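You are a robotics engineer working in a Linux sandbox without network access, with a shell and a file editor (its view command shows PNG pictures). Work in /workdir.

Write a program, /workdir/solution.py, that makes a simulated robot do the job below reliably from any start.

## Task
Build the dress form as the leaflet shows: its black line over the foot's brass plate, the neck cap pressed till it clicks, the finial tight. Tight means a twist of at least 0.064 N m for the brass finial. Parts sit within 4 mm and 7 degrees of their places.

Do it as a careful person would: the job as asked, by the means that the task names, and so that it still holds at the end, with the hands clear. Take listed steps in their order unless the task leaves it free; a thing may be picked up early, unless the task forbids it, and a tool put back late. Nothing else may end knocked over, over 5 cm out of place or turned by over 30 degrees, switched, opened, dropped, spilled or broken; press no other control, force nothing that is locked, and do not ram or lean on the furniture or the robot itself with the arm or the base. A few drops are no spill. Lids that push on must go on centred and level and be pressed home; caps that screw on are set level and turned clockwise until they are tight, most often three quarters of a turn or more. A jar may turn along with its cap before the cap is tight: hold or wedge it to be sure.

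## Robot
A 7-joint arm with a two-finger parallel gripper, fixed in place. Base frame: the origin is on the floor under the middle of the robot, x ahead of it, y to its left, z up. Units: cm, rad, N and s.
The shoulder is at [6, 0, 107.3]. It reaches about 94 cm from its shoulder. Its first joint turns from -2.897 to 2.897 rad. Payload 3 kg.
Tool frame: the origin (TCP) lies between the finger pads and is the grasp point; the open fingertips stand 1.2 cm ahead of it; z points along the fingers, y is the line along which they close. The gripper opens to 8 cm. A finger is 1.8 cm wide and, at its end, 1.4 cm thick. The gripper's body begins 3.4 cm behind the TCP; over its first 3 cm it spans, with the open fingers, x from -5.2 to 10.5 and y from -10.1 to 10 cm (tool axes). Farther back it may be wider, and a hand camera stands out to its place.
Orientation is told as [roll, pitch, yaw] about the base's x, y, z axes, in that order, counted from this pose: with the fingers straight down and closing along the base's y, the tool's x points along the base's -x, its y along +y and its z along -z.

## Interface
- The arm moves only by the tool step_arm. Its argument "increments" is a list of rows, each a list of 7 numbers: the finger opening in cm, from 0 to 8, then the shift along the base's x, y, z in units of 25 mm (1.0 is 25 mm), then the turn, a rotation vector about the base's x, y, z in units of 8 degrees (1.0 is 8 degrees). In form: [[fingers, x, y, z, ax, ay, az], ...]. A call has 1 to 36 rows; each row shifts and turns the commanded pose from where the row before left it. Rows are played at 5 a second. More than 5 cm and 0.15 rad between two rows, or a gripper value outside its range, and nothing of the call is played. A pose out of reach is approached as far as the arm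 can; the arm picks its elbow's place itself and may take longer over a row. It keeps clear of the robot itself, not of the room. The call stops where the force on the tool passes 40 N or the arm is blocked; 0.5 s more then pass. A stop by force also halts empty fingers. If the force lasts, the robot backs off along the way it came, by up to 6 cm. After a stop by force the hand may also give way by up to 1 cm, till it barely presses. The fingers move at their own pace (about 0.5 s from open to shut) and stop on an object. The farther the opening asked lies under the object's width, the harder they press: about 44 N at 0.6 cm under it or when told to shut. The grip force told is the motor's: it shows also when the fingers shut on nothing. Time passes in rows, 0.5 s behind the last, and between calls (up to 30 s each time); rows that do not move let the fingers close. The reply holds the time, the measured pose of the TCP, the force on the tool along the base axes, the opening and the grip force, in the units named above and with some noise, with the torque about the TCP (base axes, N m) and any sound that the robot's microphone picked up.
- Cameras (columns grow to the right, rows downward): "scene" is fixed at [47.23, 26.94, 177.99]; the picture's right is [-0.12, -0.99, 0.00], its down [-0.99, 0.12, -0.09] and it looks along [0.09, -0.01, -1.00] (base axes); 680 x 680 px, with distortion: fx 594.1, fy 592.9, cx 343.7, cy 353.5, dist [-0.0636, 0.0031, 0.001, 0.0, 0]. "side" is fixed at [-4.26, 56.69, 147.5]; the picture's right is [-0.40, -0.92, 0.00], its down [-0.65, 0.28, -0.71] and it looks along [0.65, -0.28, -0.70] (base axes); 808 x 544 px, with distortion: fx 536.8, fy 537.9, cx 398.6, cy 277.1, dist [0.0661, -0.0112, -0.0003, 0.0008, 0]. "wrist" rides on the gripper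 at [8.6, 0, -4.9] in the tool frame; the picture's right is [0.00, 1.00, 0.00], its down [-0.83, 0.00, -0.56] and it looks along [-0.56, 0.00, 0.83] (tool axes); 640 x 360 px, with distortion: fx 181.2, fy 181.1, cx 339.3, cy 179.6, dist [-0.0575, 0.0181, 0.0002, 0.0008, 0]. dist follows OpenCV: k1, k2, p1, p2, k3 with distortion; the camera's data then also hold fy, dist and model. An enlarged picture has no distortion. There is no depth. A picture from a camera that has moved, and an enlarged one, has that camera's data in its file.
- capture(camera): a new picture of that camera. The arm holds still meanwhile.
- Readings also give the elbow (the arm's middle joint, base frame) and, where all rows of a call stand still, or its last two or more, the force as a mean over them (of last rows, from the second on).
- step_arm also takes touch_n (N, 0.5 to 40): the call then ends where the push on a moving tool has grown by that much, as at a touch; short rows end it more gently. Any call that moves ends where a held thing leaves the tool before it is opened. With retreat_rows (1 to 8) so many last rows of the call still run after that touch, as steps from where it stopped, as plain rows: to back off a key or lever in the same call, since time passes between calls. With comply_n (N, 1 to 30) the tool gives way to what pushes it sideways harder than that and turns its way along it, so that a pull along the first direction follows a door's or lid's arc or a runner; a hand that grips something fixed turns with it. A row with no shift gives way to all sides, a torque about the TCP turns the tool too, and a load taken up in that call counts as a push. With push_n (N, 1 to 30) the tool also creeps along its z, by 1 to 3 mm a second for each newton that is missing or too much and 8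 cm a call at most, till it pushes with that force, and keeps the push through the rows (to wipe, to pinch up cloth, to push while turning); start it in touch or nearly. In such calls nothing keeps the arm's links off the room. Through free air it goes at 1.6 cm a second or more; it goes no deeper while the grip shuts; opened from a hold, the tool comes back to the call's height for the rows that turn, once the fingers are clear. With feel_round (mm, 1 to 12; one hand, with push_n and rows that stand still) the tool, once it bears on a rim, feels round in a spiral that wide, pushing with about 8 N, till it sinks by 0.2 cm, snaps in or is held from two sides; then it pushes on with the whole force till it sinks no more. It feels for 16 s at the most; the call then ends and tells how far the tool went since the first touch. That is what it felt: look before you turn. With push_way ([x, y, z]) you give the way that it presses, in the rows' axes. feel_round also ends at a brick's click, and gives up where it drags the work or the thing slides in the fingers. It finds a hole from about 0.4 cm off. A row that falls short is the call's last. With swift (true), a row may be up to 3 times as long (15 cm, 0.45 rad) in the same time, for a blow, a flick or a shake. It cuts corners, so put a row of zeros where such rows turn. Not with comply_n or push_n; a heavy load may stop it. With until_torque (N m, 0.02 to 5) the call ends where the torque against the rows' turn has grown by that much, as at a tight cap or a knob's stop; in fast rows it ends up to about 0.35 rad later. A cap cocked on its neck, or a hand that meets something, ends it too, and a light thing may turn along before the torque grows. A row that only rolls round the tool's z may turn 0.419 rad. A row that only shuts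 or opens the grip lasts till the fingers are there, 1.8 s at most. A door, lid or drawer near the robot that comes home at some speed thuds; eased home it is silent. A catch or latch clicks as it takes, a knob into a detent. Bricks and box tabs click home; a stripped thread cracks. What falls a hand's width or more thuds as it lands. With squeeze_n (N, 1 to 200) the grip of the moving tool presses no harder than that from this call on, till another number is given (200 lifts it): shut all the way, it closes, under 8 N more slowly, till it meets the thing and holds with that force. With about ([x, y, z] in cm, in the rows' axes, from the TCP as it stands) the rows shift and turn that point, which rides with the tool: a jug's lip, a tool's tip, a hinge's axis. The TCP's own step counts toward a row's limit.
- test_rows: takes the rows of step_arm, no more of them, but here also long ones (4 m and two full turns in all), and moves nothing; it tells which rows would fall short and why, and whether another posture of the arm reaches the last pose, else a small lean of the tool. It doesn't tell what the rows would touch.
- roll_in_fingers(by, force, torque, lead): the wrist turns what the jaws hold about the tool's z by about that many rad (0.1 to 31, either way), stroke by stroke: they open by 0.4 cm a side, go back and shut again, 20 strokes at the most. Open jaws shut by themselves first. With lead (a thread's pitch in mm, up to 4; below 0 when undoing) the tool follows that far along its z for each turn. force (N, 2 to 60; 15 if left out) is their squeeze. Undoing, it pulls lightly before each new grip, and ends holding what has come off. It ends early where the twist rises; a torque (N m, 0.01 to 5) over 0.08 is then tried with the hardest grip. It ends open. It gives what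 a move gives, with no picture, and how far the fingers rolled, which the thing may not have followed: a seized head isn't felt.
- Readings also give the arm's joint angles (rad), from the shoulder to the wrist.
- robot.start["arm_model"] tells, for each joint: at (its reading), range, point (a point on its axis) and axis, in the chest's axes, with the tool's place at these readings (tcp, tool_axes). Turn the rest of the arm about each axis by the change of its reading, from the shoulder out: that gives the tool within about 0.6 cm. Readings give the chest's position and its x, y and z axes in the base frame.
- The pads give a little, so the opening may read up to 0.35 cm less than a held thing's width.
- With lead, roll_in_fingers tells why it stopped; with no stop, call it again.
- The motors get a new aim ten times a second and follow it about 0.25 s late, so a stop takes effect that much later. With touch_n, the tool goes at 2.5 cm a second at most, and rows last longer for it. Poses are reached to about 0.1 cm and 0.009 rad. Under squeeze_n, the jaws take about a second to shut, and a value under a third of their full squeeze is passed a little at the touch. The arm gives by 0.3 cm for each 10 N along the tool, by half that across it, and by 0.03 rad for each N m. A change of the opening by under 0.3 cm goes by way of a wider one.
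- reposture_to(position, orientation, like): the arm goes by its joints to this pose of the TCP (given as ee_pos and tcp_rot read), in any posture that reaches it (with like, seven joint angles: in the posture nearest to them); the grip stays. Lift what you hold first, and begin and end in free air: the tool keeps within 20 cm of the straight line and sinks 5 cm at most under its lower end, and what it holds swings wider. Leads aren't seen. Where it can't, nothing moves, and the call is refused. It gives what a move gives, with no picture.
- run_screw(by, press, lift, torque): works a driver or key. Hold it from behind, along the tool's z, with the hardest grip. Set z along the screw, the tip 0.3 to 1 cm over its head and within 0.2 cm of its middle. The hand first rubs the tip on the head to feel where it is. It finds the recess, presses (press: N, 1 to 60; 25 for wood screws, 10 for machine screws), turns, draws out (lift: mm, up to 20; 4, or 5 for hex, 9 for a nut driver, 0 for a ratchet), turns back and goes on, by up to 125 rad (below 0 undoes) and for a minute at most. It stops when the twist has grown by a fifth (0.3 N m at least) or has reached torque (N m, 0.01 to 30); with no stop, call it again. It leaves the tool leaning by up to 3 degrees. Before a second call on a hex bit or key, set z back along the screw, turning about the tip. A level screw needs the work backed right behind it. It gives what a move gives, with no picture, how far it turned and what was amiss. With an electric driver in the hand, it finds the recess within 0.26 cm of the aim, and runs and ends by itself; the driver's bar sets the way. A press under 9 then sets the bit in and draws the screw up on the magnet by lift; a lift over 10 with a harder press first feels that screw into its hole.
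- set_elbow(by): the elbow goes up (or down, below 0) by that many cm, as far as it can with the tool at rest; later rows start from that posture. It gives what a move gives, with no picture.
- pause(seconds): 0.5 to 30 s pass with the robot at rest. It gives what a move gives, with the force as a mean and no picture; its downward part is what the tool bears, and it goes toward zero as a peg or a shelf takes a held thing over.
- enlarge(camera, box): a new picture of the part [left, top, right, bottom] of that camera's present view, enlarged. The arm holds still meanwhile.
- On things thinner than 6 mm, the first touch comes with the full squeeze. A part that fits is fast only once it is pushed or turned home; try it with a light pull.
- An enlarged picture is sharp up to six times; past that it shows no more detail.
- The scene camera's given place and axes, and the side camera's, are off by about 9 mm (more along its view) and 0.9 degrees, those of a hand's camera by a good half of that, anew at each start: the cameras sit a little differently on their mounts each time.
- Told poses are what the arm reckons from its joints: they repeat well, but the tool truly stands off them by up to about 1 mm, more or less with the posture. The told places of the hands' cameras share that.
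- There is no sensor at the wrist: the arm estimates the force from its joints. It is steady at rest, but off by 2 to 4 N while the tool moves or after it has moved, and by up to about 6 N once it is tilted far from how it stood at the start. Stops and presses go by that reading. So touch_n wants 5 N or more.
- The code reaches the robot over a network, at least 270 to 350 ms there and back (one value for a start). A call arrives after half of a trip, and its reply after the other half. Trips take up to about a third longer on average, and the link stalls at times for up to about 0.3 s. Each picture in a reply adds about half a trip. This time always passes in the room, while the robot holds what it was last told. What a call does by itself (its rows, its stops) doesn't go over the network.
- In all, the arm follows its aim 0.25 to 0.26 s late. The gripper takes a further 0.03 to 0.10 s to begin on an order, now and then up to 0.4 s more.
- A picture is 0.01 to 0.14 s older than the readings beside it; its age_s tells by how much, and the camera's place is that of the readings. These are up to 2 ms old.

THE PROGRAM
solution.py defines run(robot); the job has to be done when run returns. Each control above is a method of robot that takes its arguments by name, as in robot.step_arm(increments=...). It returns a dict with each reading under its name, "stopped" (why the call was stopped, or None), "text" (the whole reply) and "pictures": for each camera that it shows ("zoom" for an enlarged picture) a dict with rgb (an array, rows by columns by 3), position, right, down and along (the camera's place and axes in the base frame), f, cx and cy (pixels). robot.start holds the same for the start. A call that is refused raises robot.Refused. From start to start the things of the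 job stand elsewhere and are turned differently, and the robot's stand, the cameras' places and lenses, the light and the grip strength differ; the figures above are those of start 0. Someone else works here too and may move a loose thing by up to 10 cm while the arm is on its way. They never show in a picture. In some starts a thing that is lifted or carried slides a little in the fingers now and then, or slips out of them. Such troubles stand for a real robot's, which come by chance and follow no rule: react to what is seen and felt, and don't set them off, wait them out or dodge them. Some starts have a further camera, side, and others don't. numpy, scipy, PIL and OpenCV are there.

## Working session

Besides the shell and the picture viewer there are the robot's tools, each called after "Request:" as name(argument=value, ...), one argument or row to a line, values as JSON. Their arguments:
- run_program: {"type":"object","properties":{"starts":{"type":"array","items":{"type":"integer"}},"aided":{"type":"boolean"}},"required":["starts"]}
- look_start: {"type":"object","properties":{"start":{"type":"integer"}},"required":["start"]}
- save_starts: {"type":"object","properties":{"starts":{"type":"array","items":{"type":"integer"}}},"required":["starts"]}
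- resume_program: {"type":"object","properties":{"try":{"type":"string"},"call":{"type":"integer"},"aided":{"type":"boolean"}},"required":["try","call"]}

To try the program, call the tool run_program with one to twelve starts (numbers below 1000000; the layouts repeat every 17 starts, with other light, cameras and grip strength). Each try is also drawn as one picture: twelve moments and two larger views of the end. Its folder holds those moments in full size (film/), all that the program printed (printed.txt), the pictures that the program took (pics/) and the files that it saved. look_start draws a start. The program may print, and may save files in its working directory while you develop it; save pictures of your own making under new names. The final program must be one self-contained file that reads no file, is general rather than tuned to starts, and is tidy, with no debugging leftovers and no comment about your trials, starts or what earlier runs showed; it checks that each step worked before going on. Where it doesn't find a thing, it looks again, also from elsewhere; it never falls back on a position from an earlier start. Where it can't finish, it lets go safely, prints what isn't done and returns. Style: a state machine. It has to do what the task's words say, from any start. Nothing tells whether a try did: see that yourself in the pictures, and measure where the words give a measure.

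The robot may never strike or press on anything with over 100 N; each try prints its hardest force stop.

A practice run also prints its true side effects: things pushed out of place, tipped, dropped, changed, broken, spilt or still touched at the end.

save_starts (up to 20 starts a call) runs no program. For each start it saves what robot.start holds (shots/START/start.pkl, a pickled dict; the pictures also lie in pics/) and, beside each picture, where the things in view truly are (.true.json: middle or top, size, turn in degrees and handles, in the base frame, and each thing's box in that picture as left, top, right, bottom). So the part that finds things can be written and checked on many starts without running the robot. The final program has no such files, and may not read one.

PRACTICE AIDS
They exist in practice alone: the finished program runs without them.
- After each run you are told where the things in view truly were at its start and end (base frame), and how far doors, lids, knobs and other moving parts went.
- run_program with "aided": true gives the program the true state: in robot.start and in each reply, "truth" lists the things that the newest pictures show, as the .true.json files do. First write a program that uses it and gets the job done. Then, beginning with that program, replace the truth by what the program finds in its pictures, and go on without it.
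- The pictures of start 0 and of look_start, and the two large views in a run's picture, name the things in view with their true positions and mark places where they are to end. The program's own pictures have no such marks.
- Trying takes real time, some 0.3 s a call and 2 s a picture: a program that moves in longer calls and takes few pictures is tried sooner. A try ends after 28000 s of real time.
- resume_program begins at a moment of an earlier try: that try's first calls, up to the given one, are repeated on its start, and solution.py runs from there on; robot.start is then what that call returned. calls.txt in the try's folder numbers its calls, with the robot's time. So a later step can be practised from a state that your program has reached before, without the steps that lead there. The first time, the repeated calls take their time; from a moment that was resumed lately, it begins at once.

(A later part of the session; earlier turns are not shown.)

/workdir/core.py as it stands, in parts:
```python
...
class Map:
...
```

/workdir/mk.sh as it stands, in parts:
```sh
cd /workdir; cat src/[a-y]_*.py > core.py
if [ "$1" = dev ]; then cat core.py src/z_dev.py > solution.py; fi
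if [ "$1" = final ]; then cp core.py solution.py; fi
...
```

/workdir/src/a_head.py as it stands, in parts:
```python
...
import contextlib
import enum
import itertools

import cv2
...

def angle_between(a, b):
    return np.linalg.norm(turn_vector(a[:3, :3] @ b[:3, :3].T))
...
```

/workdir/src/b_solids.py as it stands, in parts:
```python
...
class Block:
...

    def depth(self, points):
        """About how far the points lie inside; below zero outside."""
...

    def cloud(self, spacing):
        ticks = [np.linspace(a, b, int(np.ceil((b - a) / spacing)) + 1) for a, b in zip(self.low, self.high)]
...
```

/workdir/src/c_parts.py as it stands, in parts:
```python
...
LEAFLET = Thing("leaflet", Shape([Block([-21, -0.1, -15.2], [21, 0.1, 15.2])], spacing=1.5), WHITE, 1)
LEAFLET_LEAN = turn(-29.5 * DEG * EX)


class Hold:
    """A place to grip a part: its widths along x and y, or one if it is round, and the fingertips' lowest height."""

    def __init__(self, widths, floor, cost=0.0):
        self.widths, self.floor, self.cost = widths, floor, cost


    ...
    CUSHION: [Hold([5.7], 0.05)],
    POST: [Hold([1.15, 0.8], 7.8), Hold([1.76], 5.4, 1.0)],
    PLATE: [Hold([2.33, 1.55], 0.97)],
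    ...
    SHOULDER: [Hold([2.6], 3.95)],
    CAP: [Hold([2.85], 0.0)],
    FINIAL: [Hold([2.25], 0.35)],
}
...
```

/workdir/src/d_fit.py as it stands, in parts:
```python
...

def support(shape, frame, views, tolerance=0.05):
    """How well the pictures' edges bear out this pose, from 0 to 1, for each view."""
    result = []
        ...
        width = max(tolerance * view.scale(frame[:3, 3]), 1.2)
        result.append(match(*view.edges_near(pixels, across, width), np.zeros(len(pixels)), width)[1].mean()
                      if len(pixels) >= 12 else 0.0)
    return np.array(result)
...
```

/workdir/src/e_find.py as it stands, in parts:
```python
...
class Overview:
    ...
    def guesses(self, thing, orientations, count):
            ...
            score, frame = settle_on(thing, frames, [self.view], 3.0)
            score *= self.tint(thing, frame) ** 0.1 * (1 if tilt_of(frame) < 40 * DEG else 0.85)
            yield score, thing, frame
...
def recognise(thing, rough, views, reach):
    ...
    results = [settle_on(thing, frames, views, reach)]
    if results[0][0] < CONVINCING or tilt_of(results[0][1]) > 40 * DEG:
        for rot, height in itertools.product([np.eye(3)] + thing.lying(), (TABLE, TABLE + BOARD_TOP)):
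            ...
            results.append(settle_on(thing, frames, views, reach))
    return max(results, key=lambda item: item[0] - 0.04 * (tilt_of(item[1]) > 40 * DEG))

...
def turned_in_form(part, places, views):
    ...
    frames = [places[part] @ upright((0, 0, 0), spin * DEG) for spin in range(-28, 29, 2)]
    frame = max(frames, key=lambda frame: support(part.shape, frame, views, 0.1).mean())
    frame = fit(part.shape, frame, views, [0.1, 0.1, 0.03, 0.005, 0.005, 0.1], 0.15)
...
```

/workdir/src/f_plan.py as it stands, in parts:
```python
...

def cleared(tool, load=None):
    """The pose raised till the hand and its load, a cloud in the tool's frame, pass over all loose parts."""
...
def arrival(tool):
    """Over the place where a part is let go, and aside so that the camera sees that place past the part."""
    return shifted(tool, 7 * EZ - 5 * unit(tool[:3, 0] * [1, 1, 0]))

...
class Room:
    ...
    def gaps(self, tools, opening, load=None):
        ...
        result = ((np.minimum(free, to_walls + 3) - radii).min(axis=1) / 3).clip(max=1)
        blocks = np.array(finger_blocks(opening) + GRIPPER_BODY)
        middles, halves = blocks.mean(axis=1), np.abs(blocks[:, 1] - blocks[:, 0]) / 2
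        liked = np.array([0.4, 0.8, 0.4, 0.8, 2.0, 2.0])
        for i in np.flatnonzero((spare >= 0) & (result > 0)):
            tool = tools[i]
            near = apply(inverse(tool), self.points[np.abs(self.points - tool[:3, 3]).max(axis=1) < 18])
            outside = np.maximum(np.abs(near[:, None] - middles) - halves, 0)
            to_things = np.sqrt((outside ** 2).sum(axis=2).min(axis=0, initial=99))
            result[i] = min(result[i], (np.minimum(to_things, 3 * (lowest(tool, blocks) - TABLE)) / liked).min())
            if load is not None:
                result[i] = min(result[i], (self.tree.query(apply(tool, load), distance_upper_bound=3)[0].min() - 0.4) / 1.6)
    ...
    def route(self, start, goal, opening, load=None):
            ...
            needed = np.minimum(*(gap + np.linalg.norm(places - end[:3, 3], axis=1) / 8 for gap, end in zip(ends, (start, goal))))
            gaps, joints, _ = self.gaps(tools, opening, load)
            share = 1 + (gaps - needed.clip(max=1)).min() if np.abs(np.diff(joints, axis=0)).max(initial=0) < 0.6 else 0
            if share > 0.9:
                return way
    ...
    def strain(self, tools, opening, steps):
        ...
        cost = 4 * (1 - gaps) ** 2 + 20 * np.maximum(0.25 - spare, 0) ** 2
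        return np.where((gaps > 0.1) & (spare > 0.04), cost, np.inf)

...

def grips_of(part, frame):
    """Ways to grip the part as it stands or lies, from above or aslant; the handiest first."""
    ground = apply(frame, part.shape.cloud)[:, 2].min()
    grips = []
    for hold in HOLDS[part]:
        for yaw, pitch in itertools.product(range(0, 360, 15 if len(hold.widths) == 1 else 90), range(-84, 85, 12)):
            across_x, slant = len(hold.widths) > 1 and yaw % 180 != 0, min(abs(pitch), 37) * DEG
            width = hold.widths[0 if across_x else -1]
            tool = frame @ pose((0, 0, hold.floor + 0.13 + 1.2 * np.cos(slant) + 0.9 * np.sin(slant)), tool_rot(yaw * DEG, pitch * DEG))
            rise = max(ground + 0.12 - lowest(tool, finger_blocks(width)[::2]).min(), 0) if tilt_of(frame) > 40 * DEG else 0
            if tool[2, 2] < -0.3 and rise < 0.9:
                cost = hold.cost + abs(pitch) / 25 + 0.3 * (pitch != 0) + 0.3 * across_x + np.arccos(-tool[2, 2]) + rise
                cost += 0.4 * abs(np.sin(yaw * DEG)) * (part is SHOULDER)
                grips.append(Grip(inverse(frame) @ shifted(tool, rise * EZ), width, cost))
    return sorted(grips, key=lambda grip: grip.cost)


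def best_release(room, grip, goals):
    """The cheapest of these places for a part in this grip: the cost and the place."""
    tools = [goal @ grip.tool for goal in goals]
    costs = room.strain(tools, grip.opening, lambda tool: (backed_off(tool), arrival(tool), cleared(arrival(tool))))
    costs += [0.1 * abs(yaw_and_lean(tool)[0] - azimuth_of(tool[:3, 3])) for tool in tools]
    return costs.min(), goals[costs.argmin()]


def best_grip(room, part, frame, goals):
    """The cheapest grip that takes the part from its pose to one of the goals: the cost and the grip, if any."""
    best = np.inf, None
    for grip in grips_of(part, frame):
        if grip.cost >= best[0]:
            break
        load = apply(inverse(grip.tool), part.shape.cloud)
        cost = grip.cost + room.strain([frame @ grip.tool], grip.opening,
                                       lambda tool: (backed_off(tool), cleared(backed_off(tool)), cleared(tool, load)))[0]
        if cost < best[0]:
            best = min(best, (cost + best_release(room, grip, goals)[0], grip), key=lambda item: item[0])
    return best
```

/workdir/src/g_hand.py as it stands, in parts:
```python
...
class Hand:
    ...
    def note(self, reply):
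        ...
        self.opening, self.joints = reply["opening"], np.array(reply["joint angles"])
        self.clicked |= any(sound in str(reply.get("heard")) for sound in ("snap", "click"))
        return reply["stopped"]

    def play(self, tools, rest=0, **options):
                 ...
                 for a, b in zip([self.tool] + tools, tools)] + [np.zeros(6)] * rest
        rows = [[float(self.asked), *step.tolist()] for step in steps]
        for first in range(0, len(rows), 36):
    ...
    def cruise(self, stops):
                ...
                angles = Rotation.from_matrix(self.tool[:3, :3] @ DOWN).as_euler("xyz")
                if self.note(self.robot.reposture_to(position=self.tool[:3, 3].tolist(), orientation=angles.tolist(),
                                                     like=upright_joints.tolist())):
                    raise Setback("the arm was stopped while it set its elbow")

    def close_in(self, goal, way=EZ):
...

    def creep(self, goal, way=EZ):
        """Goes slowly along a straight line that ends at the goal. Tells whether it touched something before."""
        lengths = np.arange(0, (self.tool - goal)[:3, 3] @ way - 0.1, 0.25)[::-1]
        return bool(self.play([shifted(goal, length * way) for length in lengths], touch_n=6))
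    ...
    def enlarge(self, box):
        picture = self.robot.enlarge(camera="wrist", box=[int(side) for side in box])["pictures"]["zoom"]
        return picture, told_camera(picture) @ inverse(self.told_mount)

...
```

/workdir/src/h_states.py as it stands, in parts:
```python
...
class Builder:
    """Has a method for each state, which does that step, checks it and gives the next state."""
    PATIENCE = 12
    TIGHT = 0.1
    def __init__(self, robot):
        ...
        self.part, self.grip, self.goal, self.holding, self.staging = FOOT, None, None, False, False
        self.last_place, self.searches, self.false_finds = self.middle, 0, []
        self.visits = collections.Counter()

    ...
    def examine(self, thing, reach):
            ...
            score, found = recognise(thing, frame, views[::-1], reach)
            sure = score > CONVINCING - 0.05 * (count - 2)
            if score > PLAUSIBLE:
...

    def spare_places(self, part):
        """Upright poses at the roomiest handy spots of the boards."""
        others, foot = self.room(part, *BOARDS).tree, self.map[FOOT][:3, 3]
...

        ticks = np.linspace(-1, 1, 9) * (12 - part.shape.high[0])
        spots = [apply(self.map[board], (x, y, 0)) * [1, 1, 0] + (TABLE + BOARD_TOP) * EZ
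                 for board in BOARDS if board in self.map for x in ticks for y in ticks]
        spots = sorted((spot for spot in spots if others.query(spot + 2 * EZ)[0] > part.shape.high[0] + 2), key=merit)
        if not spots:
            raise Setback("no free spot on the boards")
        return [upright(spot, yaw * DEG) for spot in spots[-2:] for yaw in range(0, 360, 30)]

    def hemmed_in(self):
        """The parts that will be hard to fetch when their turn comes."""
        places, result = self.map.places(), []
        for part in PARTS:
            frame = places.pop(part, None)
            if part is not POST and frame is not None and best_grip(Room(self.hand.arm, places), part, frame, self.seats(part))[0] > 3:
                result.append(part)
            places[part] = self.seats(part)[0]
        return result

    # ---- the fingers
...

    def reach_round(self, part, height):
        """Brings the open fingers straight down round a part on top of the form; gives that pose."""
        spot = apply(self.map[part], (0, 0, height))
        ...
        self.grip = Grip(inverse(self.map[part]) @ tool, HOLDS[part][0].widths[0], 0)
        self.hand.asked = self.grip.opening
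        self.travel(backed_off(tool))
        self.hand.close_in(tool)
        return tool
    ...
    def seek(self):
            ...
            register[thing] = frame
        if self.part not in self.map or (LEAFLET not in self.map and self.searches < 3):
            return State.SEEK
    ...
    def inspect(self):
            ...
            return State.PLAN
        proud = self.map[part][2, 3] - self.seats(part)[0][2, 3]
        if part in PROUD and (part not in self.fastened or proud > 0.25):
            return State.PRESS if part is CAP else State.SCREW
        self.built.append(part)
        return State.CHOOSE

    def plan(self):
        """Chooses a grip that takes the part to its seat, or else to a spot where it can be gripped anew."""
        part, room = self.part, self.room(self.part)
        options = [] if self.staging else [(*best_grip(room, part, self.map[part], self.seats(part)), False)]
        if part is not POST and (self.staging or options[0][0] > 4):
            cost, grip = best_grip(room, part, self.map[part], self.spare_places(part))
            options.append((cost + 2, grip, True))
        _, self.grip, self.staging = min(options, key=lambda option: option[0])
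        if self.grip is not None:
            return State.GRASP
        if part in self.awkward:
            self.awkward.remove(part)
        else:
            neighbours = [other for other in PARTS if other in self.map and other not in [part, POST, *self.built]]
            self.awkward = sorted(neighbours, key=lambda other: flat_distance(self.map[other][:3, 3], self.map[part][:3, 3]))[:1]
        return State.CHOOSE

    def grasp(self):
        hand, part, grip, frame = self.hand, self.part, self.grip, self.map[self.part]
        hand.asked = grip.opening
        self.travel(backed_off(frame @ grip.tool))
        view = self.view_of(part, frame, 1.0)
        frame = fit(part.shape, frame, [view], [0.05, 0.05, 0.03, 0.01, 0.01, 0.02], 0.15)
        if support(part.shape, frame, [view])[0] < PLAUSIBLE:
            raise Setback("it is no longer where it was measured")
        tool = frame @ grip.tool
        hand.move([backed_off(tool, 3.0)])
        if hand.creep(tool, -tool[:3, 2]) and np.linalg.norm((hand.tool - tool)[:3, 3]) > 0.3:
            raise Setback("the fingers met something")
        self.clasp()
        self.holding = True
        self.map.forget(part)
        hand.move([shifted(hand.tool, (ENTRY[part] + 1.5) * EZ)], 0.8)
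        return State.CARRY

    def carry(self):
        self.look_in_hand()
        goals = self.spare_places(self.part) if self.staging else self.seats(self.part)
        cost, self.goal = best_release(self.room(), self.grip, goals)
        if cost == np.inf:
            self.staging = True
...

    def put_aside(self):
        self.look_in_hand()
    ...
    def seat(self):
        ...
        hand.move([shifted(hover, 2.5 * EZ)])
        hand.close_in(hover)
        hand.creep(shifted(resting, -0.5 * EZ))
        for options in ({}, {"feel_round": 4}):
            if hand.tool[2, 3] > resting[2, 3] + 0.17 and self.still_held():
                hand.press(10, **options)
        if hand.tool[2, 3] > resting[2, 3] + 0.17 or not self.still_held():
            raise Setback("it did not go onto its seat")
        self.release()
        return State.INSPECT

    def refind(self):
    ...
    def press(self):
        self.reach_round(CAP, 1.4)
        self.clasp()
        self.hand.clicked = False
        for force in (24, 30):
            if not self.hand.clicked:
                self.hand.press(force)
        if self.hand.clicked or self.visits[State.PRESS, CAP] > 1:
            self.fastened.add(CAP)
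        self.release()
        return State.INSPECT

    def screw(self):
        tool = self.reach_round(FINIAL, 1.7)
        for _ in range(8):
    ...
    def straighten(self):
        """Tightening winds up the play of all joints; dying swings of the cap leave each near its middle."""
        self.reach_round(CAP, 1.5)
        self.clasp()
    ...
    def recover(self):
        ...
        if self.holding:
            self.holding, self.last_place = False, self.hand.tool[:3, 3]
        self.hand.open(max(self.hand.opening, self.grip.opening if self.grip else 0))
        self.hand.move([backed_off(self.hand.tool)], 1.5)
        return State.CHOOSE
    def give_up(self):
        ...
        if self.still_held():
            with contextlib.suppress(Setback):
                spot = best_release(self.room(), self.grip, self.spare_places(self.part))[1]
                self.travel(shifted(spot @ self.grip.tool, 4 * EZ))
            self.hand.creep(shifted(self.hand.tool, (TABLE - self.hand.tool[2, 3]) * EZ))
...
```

```bash
cd /workdir && cp -r src src_bak1 && python - <<'EOF'
import re
def sub(path, old, new, count=1):
    s=open(path).read()
    assert s.count(old)>=1, (path, old)
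    assert count!=1 or s.count(old)==1, ('many',path,old)
    open(path,'w').write(s.replace(old,new))

# ---- a_head
sub('src/a_head.py','''def angle_between(a, b):''','''def is_down(frame):
    """Whether a thing in this pose has fallen over."""
    return tilt_of(frame) > 40 * DEG


def angle_between(a, b):''')

# ---- b_solids: drop unused depth
s=open('src/b_solids.py').read()
a=s.index('    def depth(self, points):'); b=s.index('    def cloud(self, spacing):',a)
open('src/b_solids.py','w').write(s[:a]+s[b:])

# ---- c_parts
sub('src/c_parts.py','''    """A place to grip a part: its widths along x and y, or one if it is round, and the fingertips' lowest height."""

    def __init__(self, widths, floor, cost=0.0):
        self.widths, self.floor, self.cost = widths, floor, cost
''','''    """A place to grip a part.

    widths are those along x and y, or one if it is round; floor is the fingertips' lowest height;
    swing is how many degrees the fingers may slant from the part's axis.
    """

    def __init__(self, widths, floor, swing=84, cost=0.0):
        self.widths, self.floor, self.swing, self.cost = widths, floor, swing, cost
''')
sub('src/c_parts.py','Hold([1.76], 5.4, 1.0)','Hold([1.76], 5.5, 108, cost=1.0)')
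sub('src/c_parts.py','CAP: [Hold([2.85], 0.0)]','CAP: [Hold([2.85], 0.0, 168)]')
sub('src/c_parts.py','FINIAL: [Hold([2.25], 0.35)]','FINIAL: [Hold([2.25], 0.35, 168)]')
sub('src/c_parts.py','''LEAFLET_LEAN = turn(-29.5 * DEG * EX)
''','''LEAFLET_LEAN = turn(-29.5 * DEG * EX)
POST_END_FOR_END = pose(2 * POST.shape.middle, turn(np.pi * EX))
''')

# ---- d_fit
sub('src/d_fit.py','''def support(shape, frame, views, tolerance=0.05):
    """How well the pictures' edges bear out this pose, from 0 to 1, for each view."""''','''def support(shape, frame, views, tolerance=0.05, due=0.35):
    """How well each view's edges bear out this pose, from 0 to 1; less if less than the due share of it is in sight."""''')
sub('src/d_fit.py','''np.zeros(len(pixels)), width)[1].mean()
                      if len(pixels) >= 12 else 0.0)''','''np.zeros(len(pixels)), width)[1].mean()
                      * min(share / due, 1) if len(pixels) >= 12 else 0.0)''')

# ---- e_find
sub('src/e_find.py','support(part.shape, frame, views, 0.1).mean())','support(part.shape, frame, views, 0.1, due=0.01).mean())')
sub('src/e_find.py','(1 if tilt_of(frame) < 40 * DEG else 0.85)','(0.85 if is_down(frame) else 1)')
sub('src/e_find.py','if results[0][0] < CONVINCING or tilt_of(results[0][1]) > 40 * DEG:','if middle[2] < TABLE + 6 and (results[0][0] < CONVINCING or is_down(results[0][1])):')
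sub('src/e_find.py','0.04 * (tilt_of(item[1]) > 40 * DEG))','0.04 * is_down(item[1]))')

# ---- f_plan
sub('src/f_plan.py','''def cleared(tool, load=None):''','''def distances_to(blocks, points):
    """For each block, how far the nearest of the points lies outside it."""
    blocks = np.array(blocks)
    outside = np.maximum(np.abs(points[:, None] - blocks.mean(axis=1)) - np.abs(blocks[:, 1] - blocks[:, 0]) / 2, 0)
    return np.sqrt((outside ** 2).sum(axis=2).min(axis=0, initial=99))


def cleared(tool, load=None):''')
sub('src/f_plan.py','return shifted(tool, 7 * EZ - 5 * unit(tool[:3, 0] * [1, 1, 0]))','return shifted(tool, 7 * EZ + tool[:3, :3] @ (-5, 0, -7) * [1, 1, 0])')
sub('src/f_plan.py','''        blocks = np.array(finger_blocks(opening) + GRIPPER_BODY)
        middles, halves = blocks.mean(axis=1), np.abs(blocks[:, 1] - blocks[:, 0]) / 2
        liked = np.array([0.4, 0.8, 0.4, 0.8, 2.0, 2.0])
''','''        blocks, liked = np.array(finger_blocks(opening) + GRIPPER_BODY), np.array([0.4, 0.8, 0.4, 0.8, 2.0, 2.0])
''')
sub('src/f_plan.py','''            outside = np.maximum(np.abs(near[:, None] - middles) - halves, 0)
            to_things = np.sqrt((outside ** 2).sum(axis=2).min(axis=0, initial=99))
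            result[i] = min(result[i], (np.minimum(to_things, 3 * (lowest(tool, blocks) - TABLE)) / liked).min())
''','''            result[i] = min(result[i], (np.minimum(distances_to(blocks, near), 3 * (lowest(tool, blocks) - TABLE)) / liked).min())
''')
sub('src/f_plan.py','''            gaps, joints, _ = self.gaps(tools, opening, load)
            share = 1 + (gaps - needed.clip(max=1)).min() if np.abs(np.diff(joints, axis=0)).max(initial=0) < 0.6 else 0
''','''            gaps, joints, spare = self.gaps(tools, opening, load)
            smooth = np.abs(np.diff(joints[spare >= 0], axis=0)).max(initial=0) < 0.6
            share = 1 + (gaps - needed.clip(max=1)).min() if smooth else 0
''')
sub('src/f_plan.py','(spare > 0.04), cost','(spare > 0.12), cost')
s=open('src/f_plan.py').read()
a=s.index('def grips_of(part, frame):')
s=s[:a]+'''def grips_of(part, frame):
    """Ways to grip the part as it stands or lies, from above or aslant."""
    ground = apply(frame, part.shape.cloud)[:, 2].min()
    for hold in HOLDS[part]:
        for yaw, pitch in itertools.product(range(0, 360, 15 if len(hold.widths) == 1 else 90), range(-hold.swing, hold.swing + 1, 12)):
            across_x, slant = len(hold.widths) > 1 and yaw % 180 != 0, min(abs(pitch), 90) * DEG
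            width = hold.widths[0 if across_x else -1]
            tool = frame @ pose((0, 0, hold.floor + 0.13 + 1.2 * np.cos(slant) + 0.9 * np.sin(slant)), tool_rot(yaw * DEG, pitch * DEG))
            rise = max(ground + 0.12 - lowest(tool, finger_blocks(width)[::2]).min(), 0) if is_down(frame) else 0
            tool = shifted(tool, rise * EZ)
            if (tool[2, 2] < -0.3 and rise < 0.9 and lowest(tool, GRIPPER_BODY).min() > min(ground, TABLE + BOARD_TOP) + 0.2
                    and distances_to(GRIPPER_BODY, apply(inverse(tool) @ frame, part.shape.cloud)).min() > 0.3):
                cost = hold.cost + abs(pitch) / 25 + 0.3 * (pitch != 0) + 0.3 * across_x + np.arccos(-tool[2, 2]) + rise
                cost += 0.4 * abs(np.sin(yaw * DEG)) * (part is SHOULDER) + 4 * abs(tool[2, 1]) * is_down(frame)
                yield Grip(inverse(frame) @ tool, width, cost)


def set_downs(part, grip, spots):
    """Poses in which to let the part go on these spots: upright, or leaning where the grip is too slant for that."""
    pitch = np.arctan2(grip.tool[2, 0], -grip.tool[2, 2])
    goals = []
    for lean in np.arange(0, abs(pitch) + 15 * DEG if abs(pitch) > 20 * DEG else 1e-3, 12 * DEG):
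        rot = turn(-np.sign(pitch) * lean * grip.tool[:3, 1])
        low = lowest(part.resting(rot, (0, 0), 0) @ grip.tool, finger_blocks(grip.opening) + GRIPPER_BODY).min()
        if lean == 0 or part is not POST or lean > 80 * DEG:
            goals += [part.resting(turn(yaw * DEG * EZ) @ rot, spot, spot[2] + max(0.1 - low, 0))
                      for spot in spots for yaw in range(0, 360, 30) if low > (-0.3 if lean else 0)]
    return goals


def best_release(room, grip, goals):
    """The cheapest of these poses for a part in this grip, with its cost.

    A part that has to be let go leaning should lean little; if it will lie, its top should point to the robot.
    """
    if not goals:
        return np.inf, None
    tools = [goal @ grip.tool for goal in goals]
    costs = room.strain(tools, grip.opening, lambda tool: (backed_off(tool), arrival(tool), cleared(arrival(tool))))
    for i, (goal, tool) in enumerate(zip(goals, tools)):
        azimuth = azimuth_of(tool[:3, 3])
        costs[i] += 0.1 * abs(yaw_and_lean(tool)[0] - azimuth) + tilt_of(goal) / (8 * DEG) + is_down(goal) * (2 + goal[:3, 2] @ heading(azimuth))
    return costs.min(), goals[costs.argmin()]


def best_grip(room, part, frame, goals_for, failed=()):
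    """The cheapest grip that takes the part from its pose to one of the goals for that grip: the cost and the grip, if any.

    Tool poses like those that have failed cost more.
    """
    grips, best = list(grips_of(part, frame)), (np.inf, None)
    for grip in grips:
        grip.cost += 2 * sum(angle_between(frame @ grip.tool, tool) < 0.3 for tool in failed)
    for grip in sorted(grips, key=lambda grip: grip.cost):
        if grip.cost >= best[0]:
            break
        load = apply(inverse(grip.tool), part.shape.cloud)
        cost = grip.cost + room.strain([frame @ grip.tool], grip.opening,
                                       lambda tool: (backed_off(tool), cleared(backed_off(tool)), cleared(tool, load)))[0]
        if cost < best[0]:
            best = min(best, (cost + best_release(room, grip, goals_for(grip))[0], grip), key=lambda item: item[0])
    return best

'''
open('src/f_plan.py','w').write(s)

# ---- g_hand
sub('src/g_hand.py','''        self.clicked |= any(sound in str(reply.get("heard")) for sound in ("snap", "click"))
        return reply["stopped"]
''','''        self.listen(reply)
        return reply["stopped"]

    def listen(self, reply):
        self.clicked |= any(sound in str(reply.get("heard")) for sound in ("snap", "click"))
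''')
sub('src/g_hand.py','rows = [[float(self.asked), *step.tolist()] for step in steps]','rows = [[float(np.clip(self.asked, 0, 8)), *step.tolist()] for step in steps]')
sub('src/g_hand.py','''                if self.note(self.robot.reposture_to(position=self.tool[:3, 3].tolist(), orientation=angles.tolist(),
                                                     like=upright_joints.tolist())):
                    raise Setback("the arm was stopped while it set its elbow")
''','''                with contextlib.suppress(self.robot.Refused):
                    if self.note(self.robot.reposture_to(position=self.tool[:3, 3].tolist(), orientation=angles.tolist(),
                                                         like=upright_joints.tolist())):
                        raise Setback("the arm was stopped while it set its elbow")
''')
sub('src/g_hand.py','''    def creep(self, goal, way=EZ):''','''    def creep(self, goal, way=EZ, step=0.12):''')
sub('src/g_hand.py','@ way - 0.1, 0.25)[::-1]','@ way - step / 2, step)[::-1]')
sub('src/g_hand.py','''        picture = self.robot.enlarge(camera="wrist", box=[int(side) for side in box])["pictures"]["zoom"]
        return picture, told_camera(picture) @ inverse(self.told_mount)''','''        reply = self.robot.enlarge(camera="wrist", box=[int(side) for side in box])
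        self.listen(reply)
        picture = reply["pictures"]["zoom"]
        return picture, told_camera(picture) @ inverse(self.told_mount)''')

# ---- h_states
H='src/h_states.py'
sub(H,'PATIENCE = 12','PATIENCE = 16')
sub(H,'''        self.last_place, self.searches, self.false_finds = self.middle, 0, []
''','''        self.last_place, self.searches, self.false_finds, self.failed_grips = self.middle, 0, [], []
        self.haunts = collections.defaultdict(list)
''')
sub(H,'sure = score > CONVINCING - 0.05 * (count - 2)','sure = score > 0.69 - 0.035 * count')
sub(H,'''    def spare_places(self, part):
        """Upright poses at the roomiest handy spots of the boards."""''','''    def spare_spots(self, part):
        """The roomiest handy spots of the boards."""''')
sub(H,'ticks = np.linspace(-1, 1, 9) * (12 - part.shape.high[0])','ticks = np.linspace(-1, 1, 9) * (12 - part.shape.radius)')
sub(H,'''        spots = sorted((spot for spot in spots if others.query(spot + 2 * EZ)[0] > part.shape.high[0] + 2), key=merit)
        if not spots:
            raise Setback("no free spot on the boards")
        return [upright(spot, yaw * DEG) for spot in spots[-2:] for yaw in range(0, 360, 30)]
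''','''        return sorted((spot for spot in spots if others.query(spot + 2 * EZ)[0] > part.shape.radius + 1.5), key=merit)[-2:]

    def goals_for(self, part, staging):
        """Gives for a grip the poses in which the part may be let go: on a spare spot if staging, else on its seat."""
        if staging:
            return functools.partial(set_downs, part, spots=self.spare_spots(part))
        return lambda grip: self.seats(part)
''')
sub(H,'''        """The parts that will be hard to fetch when their turn comes."""
        places, result = self.map.places(), []
        for part in PARTS:
            frame = places.pop(part, None)
            if part is not POST and frame is not None and best_grip(Room(self.hand.arm, places), part, frame, self.seats(part))[0] > 3:
                result.append(part)
            places[part] = self.seats(part)[0]
        return result
''','''        """The parts that the growing form will make hard to fetch."""
        places, result = self.map.places(), []
        for part in PARTS:
            frame = places.pop(part, None)
            if part not in (CUSHION, POST) and frame is not None:
                later = best_grip(Room(self.hand.arm, places), part, frame, self.goals_for(part, False))[0]
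                if later > 3 and later > best_grip(self.room(part), part, frame, self.goals_for(part, True))[0] + 0.5:
                    result.append(part)
            places[part] = self.seats(part)[0]
        return result

    def doubt_top(self):
        """Has the form's top part measured again before anything more is put on it."""
        self.built = self.built[:-1] or self.built
''')
sub(H,'''    def reach_round(self, part, height):
        """Brings the open fingers straight down round a part on top of the form; gives that pose."""''','''    def reach_over(self, part, height, opening=5.0):
        """Brings the open fingers straight down to this height of a part on top of the form; gives that pose."""''')
sub(H,'''        self.hand.asked = self.grip.opening
        self.travel(backed_off(tool))
        self.hand.close_in(tool)''','''        self.hand.asked = opening
        self.travel(backed_off(tool))
        self.hand.close_in(tool)''')
sub(H,'''        if self.part not in self.map or (LEAFLET''','''        if self.part not in self.map and self.haunts[self.part]:
            self.map.measured[self.part] = self.haunts[self.part].pop()
        if self.part not in self.map or (LEAFLET''')
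sub(H,'''        proud = self.map[part][2, 3] - self.seats(part)[0][2, 3]
        if part in PROUD and (part not in self.fastened or proud > 0.25):
            return State.PRESS if part is CAP else State.SCREW
''','''        proud = self.map[part][2, 3] - self.seats(part)[0][2, 3]
        if part is CAP and CAP not in self.fastened and (self.visits[State.PRESS, CAP] < 3 or proud > 0.1):
            return State.PRESS
        if part is FINIAL and (FINIAL not in self.fastened or proud > 0.25):
            return State.SCREW
''')
s=open(H).read()
a=s.index('    def plan(self):'); b=s.index('    def put_aside(self):')
s=s[:a]+'''    def plan(self):
        """Chooses a grip that takes the part to its seat, or else to a spot where it can be gripped anew."""
        part, frame, room = self.part, self.map[self.part], self.room(self.part)
        if part is POST and is_down(frame):
            self.staging = True
            if frame[:3, 2] @ heading(azimuth_of(frame[:3, 3])) > 0:
                frame = self.map.measured[POST] = frame @ POST_END_FOR_END
        best, self.grip = np.inf, None
        for staging in {self.staging, True}:
            detour = staging * (6 if part is POST else 2)
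            if best > detour + 2:
                cost, grip = best_grip(room, part, frame, self.goals_for(part, staging), self.failed_grips)
                if cost + detour < best:
                    best, self.grip, self.staging = cost + detour, grip, staging
        if self.grip is not None:
            return State.GRASP
        if part in self.awkward:
            self.awkward.remove(part)
        else:
            gaps = {other: flat_distance(self.map[other][:3, 3], frame[:3, 3]) for other in PARTS
                    if other in self.map and other not in [part, POST, *self.built]}
            self.awkward = [other for other in sorted(gaps, key=gaps.get)[:1] if gaps[other] < 16]
        return State.CHOOSE

    def grasp(self):
        hand, part, grip, frame = self.hand, self.part, self.grip, self.map[self.part]
        hand.asked = grip.opening
        self.failed_grips.append(frame @ grip.tool)
        self.travel(backed_off(frame @ grip.tool))
        view = self.view_of(part, frame, 1.0)
        frame = fit(part.shape, frame, [view], [0.05, 0.05, 0.03, 0.01, 0.01, 0.02], 0.15)
        if support(part.shape, frame, [view])[0] < PLAUSIBLE:
            self.failed_grips.pop()
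            raise Setback("it is no longer where it was measured")
        tool = frame @ grip.tool
        hand.move([backed_off(tool, 3.0)])
        if hand.creep(tool, -tool[:3, 2], 0.25) and np.linalg.norm((hand.tool - tool)[:3, 3]) > 0.3:
            raise Setback("the fingers met something")
        self.clasp()
        self.holding, self.failed_grips = True, []
        self.haunts[part] = [self.seats(part)[0], frame] * 2
        self.map.forget(part)
        hand.move([shifted(hand.tool, (ENTRY[part] + 1.5) * EZ)], 0.8)
        return State.CARRY

    def carry(self):
        self.look_in_hand()
        cost, self.goal = best_release(self.room(), self.grip, self.goals_for(self.part, self.staging)(self.grip))
        if cost == np.inf:
            self.staging = True
            return State.CARRY
        self.travel(arrival(self.goal @ self.grip.tool))
        return State.PUT_ASIDE if self.staging else State.SEAT

'''+s[b:]
open(H,'w').write(s)
sub(H,'''        hand.close_in(hover)
        hand.creep(''','''        hand.close_in(hover)
        hand.clicked = False
        hand.creep(''')
sub(H,'''        if hand.tool[2, 3] > resting[2, 3] + 0.17 or not self.still_held():
            raise Setback''','''        if hand.tool[2, 3] > resting[2, 3] + 0.17 or not self.still_held():
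            if self.still_held() and self.visits[State.SEAT, part] % 3 == 0:
                self.staging = True
                self.doubt_top()
            raise Setback''')
sub(H,'''        self.reach_round(CAP, 1.4)
        self.clasp()
        self.hand.clicked = False
        for force in (24, 30):
            if not self.hand.clicked:
                self.hand.press(force)
        if self.hand.clicked or self.visits[State.PRESS, CAP] > 1:
            self.fastened.add(CAP)
        self.release()
        return State.INSPECT
''','''        """Presses on the cap with the fingertips, on both sides of its stud."""
        tool = self.reach_over(CAP, 3.2, 1.1)
        if not self.hand.creep(shifted(tool, -1.2 * EZ)):
            raise Setback("it was not felt")
        for force in (24, 30):
            self.hand.press(force)
            if self.hand.clicked:
                self.fastened.add(CAP)
                break
        self.hand.move([backed_off(tool)], 1.5)
        return State.INSPECT
''')
sub(H,'self.reach_round(FINIAL, 1.7)','self.reach_over(FINIAL, 1.7, 4.5)')
sub(H,'self.reach_round(CAP, 1.5)','self.reach_over(CAP, 1.5, 5.0)')
sub(H,'def reach_over(self, part, height, opening=5.0)','def reach_over(self, part, height, opening)')
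sub(H,'''            self.holding, self.last_place = False, self.hand.tool[:3, 3]
''','''            self.holding, self.last_place = False, self.hand.tool[:3, 3]
            self.doubt_top()
''')
sub(H,'''            with contextlib.suppress(Setback):
                spot = best_release(self.room(), self.grip, self.spare_places(self.part))[1]
                self.travel(shifted(spot @ self.grip.tool, 4 * EZ))
''','''            cost, goal = best_release(self.room(), self.grip, self.goals_for(self.part, True)(self.grip))
            if cost < np.inf:
                with contextlib.suppress(Setback):
                    self.travel(shifted(goal @ self.grip.tool, 4 * EZ))
''')
sub('src/a_head.py','import enum\n','import enum\nimport functools\n')
sub(H,'for staging in {self.staging, True}:','for staging in sorted({self.staging, True}):')
sub('src/z_dev.py','''def _c(self,goal,way=EZ):
    a=(self.tool-goal)[:3,3]; r=_creep(self,goal,way)''','''def _c(self,goal,way=EZ,step=0.12):
    a=(self.tool-goal)[:3,3]; r=_creep(self,goal,way,step)''')
sub('src/z_dev.py',"np.arcsin(b.grip.tool[2,0])/DEG,b.grip.cost) if state is State.GRASP else ''","np.arctan2(b.grip.tool[2,0],-b.grip.tool[2,2])/DEG,b.grip.cost) if state is State.GRASP else 'lean %.0f'%(tilt_of(b.goal)/DEG) if state is State.PUT_ASIDE else ''")
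sub('t12.py','best_grip(room,p,pl[p],goals)','best_grip(room,p,pl[p],lambda g:goals)')
EOF
sh mk.sh dev && python -c "import core" && cat data.py && time python t12.py
```

```text
import pickle,glob,json,os,numpy as np
from core import *
TH=dict(foot=FOOT,cushion=CUSHION,post=POST,plate=PLATE,hip=HIP,waist=WAIST,bust=BUST,shoulder=SHOULDER,cap=CAP,finial=FINIAL)
NAMES={'dress form foot':'foot','pin cushion':'cushion','turned post':'post','oval plate':'plate','hip section':'hip','waist section':'waist','bust section':'bust','shoulder section':'shoulder','neck cap':'cap','brass finial':'finial','dress form leaflet':'leaflet'}
RUNS={int(p.split('start')[1]):p for p in glob.glob('/workdir/runs/01[01]_start*')}
def shots(s): return pickle.load(open(RUNS[s]+'/shots.pkl','rb'))
def layouts():
    L={k:{'boards':{}} for k in range(17)}
    for f in glob.glob('/workdir/shots/*/pics/*.true.json'):
        k=int(f.split('/')[3])%17; T=json.load(open(f)); T=T if isinstance(T,list) else T['things']
        for t in T:
            if t['name'] in NAMES: L[k][NAMES[t['name']]]=t
            elif 'board' in t['name']: L[k]['boards'][tuple(t['centre'])]=t
    return L
def overview(s):
    S=shots(s); c=S[4]['pic']; P=np.array(c['position']);a=np.array(c['along']); hit=P+a*(74-P[2])/a[2]
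    return Overview([x['pic'] for x in S[5:]],hit,64,told_camera(c))
def true_frame(n,t):
    T=upright([*t['centre'][:2],t['centre'][2]-t['size'][2]/2],t['yaw']*DEG)
    return T@upright([0,{'bust':0.42,'hip':-0.2}.get(n,0),0])
0 pin :1.2/0(131) post:0.1/0(159) oval:0.1/0(152) hip :0.4/0(116) wais:0.1/0(158) bust:1.1/-12(126) shou:2.1/-24(46) neck:0.0/0(141) fini:2.6/36(17) 9
1 pin :0.0/0(144) post:0.1/0(151) oval:0.3/0(155) hip :NONE(39) wais:0.1/0(115) bust:1.0/-12(53) shou:1.0/-12(46) neck:0.1/0(138) fini:1.8/24(50) 10
2 pin :0.0/0(128) post:0.0/0(162) oval:0.0/0(121) hip :0.9/12(110) wais:1.7/24(85) bust:1.7/24(34) shou:0.0/0(142) neck:2.8/36(51) fini:2.2/24(45) 8
3 pin :1.7/0(120) post:0.1/0(158) oval:0.3/0(152) hip :0.1/0(100) wais:0.1/0(156) bust:0.1/0(143) shou:0.2/0(111) neck:NONE(21) fini:0.0/0(100) 7
4 pin :1.6/-12(138) post:0.1/0(154) oval:0.6/0(139) hip :0.4/0(154) wais:0.1/0(160) bust:0.1/0(144) shou:2.7/36(33) neck:2.2/-24(39) fini:0.0/0(58) 9
5 pin :0.0/0(139) post:0.1/0(165) oval:0.8/0(133) hip :1.0/12(104) wais:0.3/0(141) bust:0.1/0(159) shou:0.1/0(131) neck:0.0/0(95) fini:0.0/0(119) 10
6 pin :1.2/0(139) post:0.0/0(163) oval:0.0/0(155) hip :0.2/0(160) wais:0.0/0(147) bust:0.0/0(147) shou:1.5/12(48) neck:2.9/36(22) fini:4.1/36(22) 7
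7 pin :0.0/0(132) post:0.1/0(166) oval:0.1/0(145) hip :0.1/0(115) wais:0.1/0(136) bust:0.1/0(112) shou:0.1/0(160) neck:0.0/0(111) fini:0.0/0(136) 10
8 pin :1.2/0(135) post:0.1/0(155) oval:0.3/0(155) hip :2.4/-36(42) wais:0.1/0(110) bust:0.1/0(151) shou:0.4/0(116) neck:NONE(64) fini:0.7/0(88) 7
9 pin :1.2/0(136) post:0.0/0(163) oval:0.0/0(163) hip :1.4/-12(54) wais:0.2/0(142) bust:1.0/12(128) shou:0.1/0(143) neck:1.4/12(141) fini:1.8/24(22) 8
10 pin :1.6/-12(140) post:0.1/0(165) oval:0.3/0(79) hip :0.1/0(113) wais:0.1/0(157) bust:0.1/0(143) shou:1.6/12(42) neck:1.4/-12(93) fini:1.7/24(84) 11
11 pin :1.2/0(137) post:0.1/0(166) oval:0.1/0(159) hip :0.1/0(146) wais:1.1/-12(123) bust:0.3/0(124) shou:0.1/0(145) neck:1.8/0(108) fini:0.0/0(134) 9
12 pin :0.2/0(140) post:0.1/0(163) oval:0.7/0(125) hip :1.8/24(44) wais:0.1/0(157) bust:1.1/12(130) shou:0.1/0(109) neck:0.0/0(115) fini:0.0/0(109) 8
13 pin :1.5/24(100) post:0.1/0(160) oval:0.3/0(146) hip :0.2/0(160) wais:0.1/0(157) bust:1.0/0(103) shou:0.4/0(84) neck:1.7/-12(142) fini:3.6/36(5) 10
14 pin :1.2/0(143) post:0.1/0(156) oval:0.1/0(145) hip :0.2/0(162) wais:1.4/-12(42) bust:1.5/12(108) shou:0.1/0(125) neck:1.8/0(53) fini:0.0/0(131) 10
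15 pin :0.0/0(136) post:0.0/0(163) oval:0.0/0(154) hip :0.1/0(110) wais:0.0/0(152) bust:0.0/0(136) shou:0.0/0(140) neck:5.3/36(30) fini:0.0/0(69) 8
16 pin :1.2/0(140) post:0.1/0(166) oval:0.1/0(155) hip :0.4/0(112) wais:0.4/0(160) bust:0.8/0(99) shou:0.2/0(120) neck:1.8/0(51) fini:4.4/-72(133) 7
real	2m27.331s
user	2m22.988s
sys	0m0.472s
```

```bash
cd /workdir && cat > t16.py <<'EOF'
from t12 import *
import sys,types
rng=np.random.default_rng(int(sys.argv[1]))
for p in PARTS: print(p.name,[int(tilt_of(r)/DEG) for r in p.lying()],end='; ')
print()
def settle(p,g):
    c=p.shape.cloud-p.shape.cloud.mean(0); rot=g[:3,:3]
    for _ in range(200):
        cands=[rot]+[turn(2*DEG*heading(a))@rot for a in np.arange(12)*np.pi/6]
        h=[-(c@r[2]).min() for r in cands]; i=int(np.argmin(h))
        if i==0: break
        rot=cands[i]
    if tilt_of(rot)<5*DEG: rot=turn(yaw_of(rot)*EZ)
    return p.resting(rot,apply(g,p.shape.middle),TABLE+BOARD_TOP)
cases=[(p,r) for p in PARTS for r in p.lying()]
for p,rot in cases:
  line=[]
  for rep in range(int(sys.argv[2])):
    k=int(rng.integers(17)); pl=world(k); F=pl[FOOT]
    b=Builder.__new__(Builder); b.hand=types.SimpleNamespace(arm=arm); b.map=Map(); b.built=[FOOT]; b.awkward=[]; b.failed_grips=[]; b.part=p
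    for q in PARTS[:PARTS.index(p)]: pl[q]=F@upright([0,0,q.seat]); b.built.append(q)
    src=pl.pop(p)[:3,3]
    for _ in range(100):
        u=rng.random(); spot=src*u+F[:3,3]*(1-u)+rng.normal(0,3,3)
        onb=any((np.abs(apply(inverse(pl[B]),spot)[:2])<14.5).all() for B in BOARDS)
        fr=p.resting(turn(rng.random()*7*EZ)@rot,spot,TABLE+BOARD_TOP*onb)
        if Room(arm,{t:f for t,f in pl.items() if t not in BOARDS}).tree.query(apply(fr,p.shape.cloud))[0].min()>0.5: break
    b.map.measured=dict(pl); out=''; t0=time.time(); b.map.measured[p]=fr
    for it in range(6):
        b.staging=bool(b.awkward); b.part=b.awkward[0] if b.staging else p
        s=b.plan()
        if s is not State.GRASP:
            out+='N '
            if not b.awkward: out+='FAIL(r%.0f)'%flat_distance(spot,ARM_ROOT); break
            continue
        g=b.grip; pitch=np.arctan2(g.tool[2,0],-g.tool[2,2])/DEG
        if not b.staging: out+='seat%.0f'%pitch; break
        q=b.part; b.map.forget(q)
        c,goal=best_release(b.room(),g,b.goals_for(q,True)(g)); b.map.measured[q]=settle(q,goal)
        out+='%sg%.0f/l%.0f>%.0f '%('' if q is p else '['+q.name[:4]+']',pitch,tilt_of(goal)/DEG,tilt_of(b.map[q])/DEG); b.awkward=[]
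    line.append(out+'(%.0fs)'%(time.time()-t0))
  print(p.name[:5],int(tilt_of(rot)/DEG),np.round(rot[2],1),' | '.join(line),flush=True)
EOF
timeout 570 python t16.py 0 3
```

```text
pin cushion []; post [88, 89, 89, 89, 90, 90, 91]; oval plate [139]; hip section [95, 103, 135, 145, 176]; waist section [89, 93, 95, 96, 139, 140]; bust section [67, 86, 106, 135, 139]; shoulder section [103, 106]; neck cap [101, 147]; finial [78, 180]; 
post 88 [0.8 0.6 0. ] N [shou]g0/l0>0 N FAIL(r67)(1s) | N FAIL(r67)(0s) | g84/l84>90 g72/l0>0 seat0(7s)
post 89 [-0.  1.  0.] g-60/l0>0 seat0(1s) | N [oval]g0/l0>0 N FAIL(r53)(1s) | g84/l0>0 seat0(1s)
post 89 [1.  0.1 0. ] g84/l0>0 seat0(3s) | N [shou]g0/l0>0 N FAIL(r57)(1s) | N [wais]g0/l0>0 N FAIL(r60)(1s)
post 89 [-0.8  0.6  0. ] N [shou]g0/l0>0 N FAIL(r51)(1s) | N FAIL(r52)(0s) | N [oval]g0/l0>0 N FAIL(r57)(1s)
post 90 [ 0.5  0.9 -0. ] N FAIL(r67)(0s) | N FAIL(r62)(0s) | g72/l0>0 seat0(1s)
post 90 [-0.4  0.9 -0. ] N [shou]g0/l0>0 N [wais]g24/l0>0 N FAIL(r44)(3s) | N [shou]g0/l0>0 N FAIL(r58)(1s) | g72/l0>0 seat0(1s)
post 91 [-1.   0.3 -0. ] N [wais]g0/l0>0 N FAIL(r59)(1s) | g72/l0>0 seat0(1s) | g72/l0>0 seat0(2s)
oval  139 [-0.   0.6 -0.8] N FAIL(r51)(0s) | N [wais]g0/l0>0 N FAIL(r40)(1s) | N [shou]g-12/l0>0 N FAIL(r67)(1s)
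hip s 95 [ 0.1  1.  -0.1] seat72(1s) | seat84(2s) | seat72(3s)
hip s 103 [ 0.  -1.  -0.2] N FAIL(r79)(0s) | N [fini]g-24/l0>0 N [bust]g0/l0>0 N [bust]g0/l0>0 (5s) | seat84(3s)
hip s 135 [ 0.  -0.7 -0.7] N [bust]g0/l0>0 N FAIL(r54)(0s) | N FAIL(r74)(0s) | N N FAIL(r75)(2s)
hip s 145 [-0.6 -0.  -0.8] N [bust]g0/l0>0 N FAIL(r57)(1s) | N FAIL(r76)(0s) | N [bust]g0/l0>0 N FAIL(r50)(0s)
hip s 176 [ 0.1 -0.  -1. ] N [fini]g24/l0>0 N FAIL(r62)(7s) | N [bust]g0/l0>0 N [fini]g0/l0>0 N FAIL(r63)(1s) | N FAIL(r76)(0s)
waist 89 [-0.  1.  0.] seat-48(0s) | g-60/l12>0 seat0(3s) | N FAIL(r38)(0s)
waist 93 [ 1.   0.2 -0.1] N FAIL(r59)(0s) | N FAIL(r66)(0s) | N FAIL(r69)(0s)
waist 95 [-1.   0.2 -0.1] seat72(4s) | seat-72(3s) | seat72(3s)
waist 96 [ 0.1 -1.  -0.1] N FAIL(r63)(0s) | N FAIL(r77)(0s) | N FAIL(r62)(0s)
waist 139 [-0.6  0.1 -0.8] N FAIL(r44)(0s) | N FAIL(r49)(0s) | N [neck]g-12/l0>0 N [fini]g0/l0>0 N FAIL(r51)(4s)
waist 140 [ 0.6  0.1 -0.8] N FAIL(r71)(0s) | N FAIL(r49)(0s) | N FAIL(r60)(0s)
bust  67 [0.1 0.9 0.4] seat-12(0s) | seat-12(0s) | seat36(0s)
bust  86 [ 0.1 -1.   0.1] seat-48(0s) | g-36/l0>0 seat0(1s) | seat72(1s)
bust  106 [ 0.   1.  -0.3] seat84(2s) | N FAIL(r59)(0s) | N FAIL(r69)(0s)
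bust  135 [ 0.  -0.7 -0.7] N FAIL(r68)(0s) | N FAIL(r44)(0s) | N [fini]g0/l0>0 N FAIL(r75)(2s)
bust  139 [-0.   0.6 -0.8] N FAIL(r71)(0s) | N FAIL(r57)(0s) | N FAIL(r59)(0s)
shoul 103 [ 0.  -1.  -0.2] seat-72(3s) | seat-84(3s) | g84/l12>0 seat0(2s)
shoul 106 [ 0.   1.  -0.3] seat-72(4s) | N FAIL(r56)(0s) | N FAIL(r84)(0s)
neck  101 [ 1.   0.  -0.2] N FAIL(r54)(1s) | N FAIL(r54)(1s) | N [fini]g0/l0>0 N FAIL(r58)(2s)
neck  147 [ 0.5  0.  -0.8] g-108/l96>103 seat84(18s) | g132/l96>103 seat84(20s) | g-108/l96>103 seat84(17s)
finia 78 [1.  0.  0.2] seat-72(0s) | seat60(0s) | N FAIL(r68)(0s)
finia 180 [-0.  0. -1.] g-144/l132>76 seat60(10s) | g156/l120>77 seat-48(56s) | g-144/l132>78 seat-48(51s)
```

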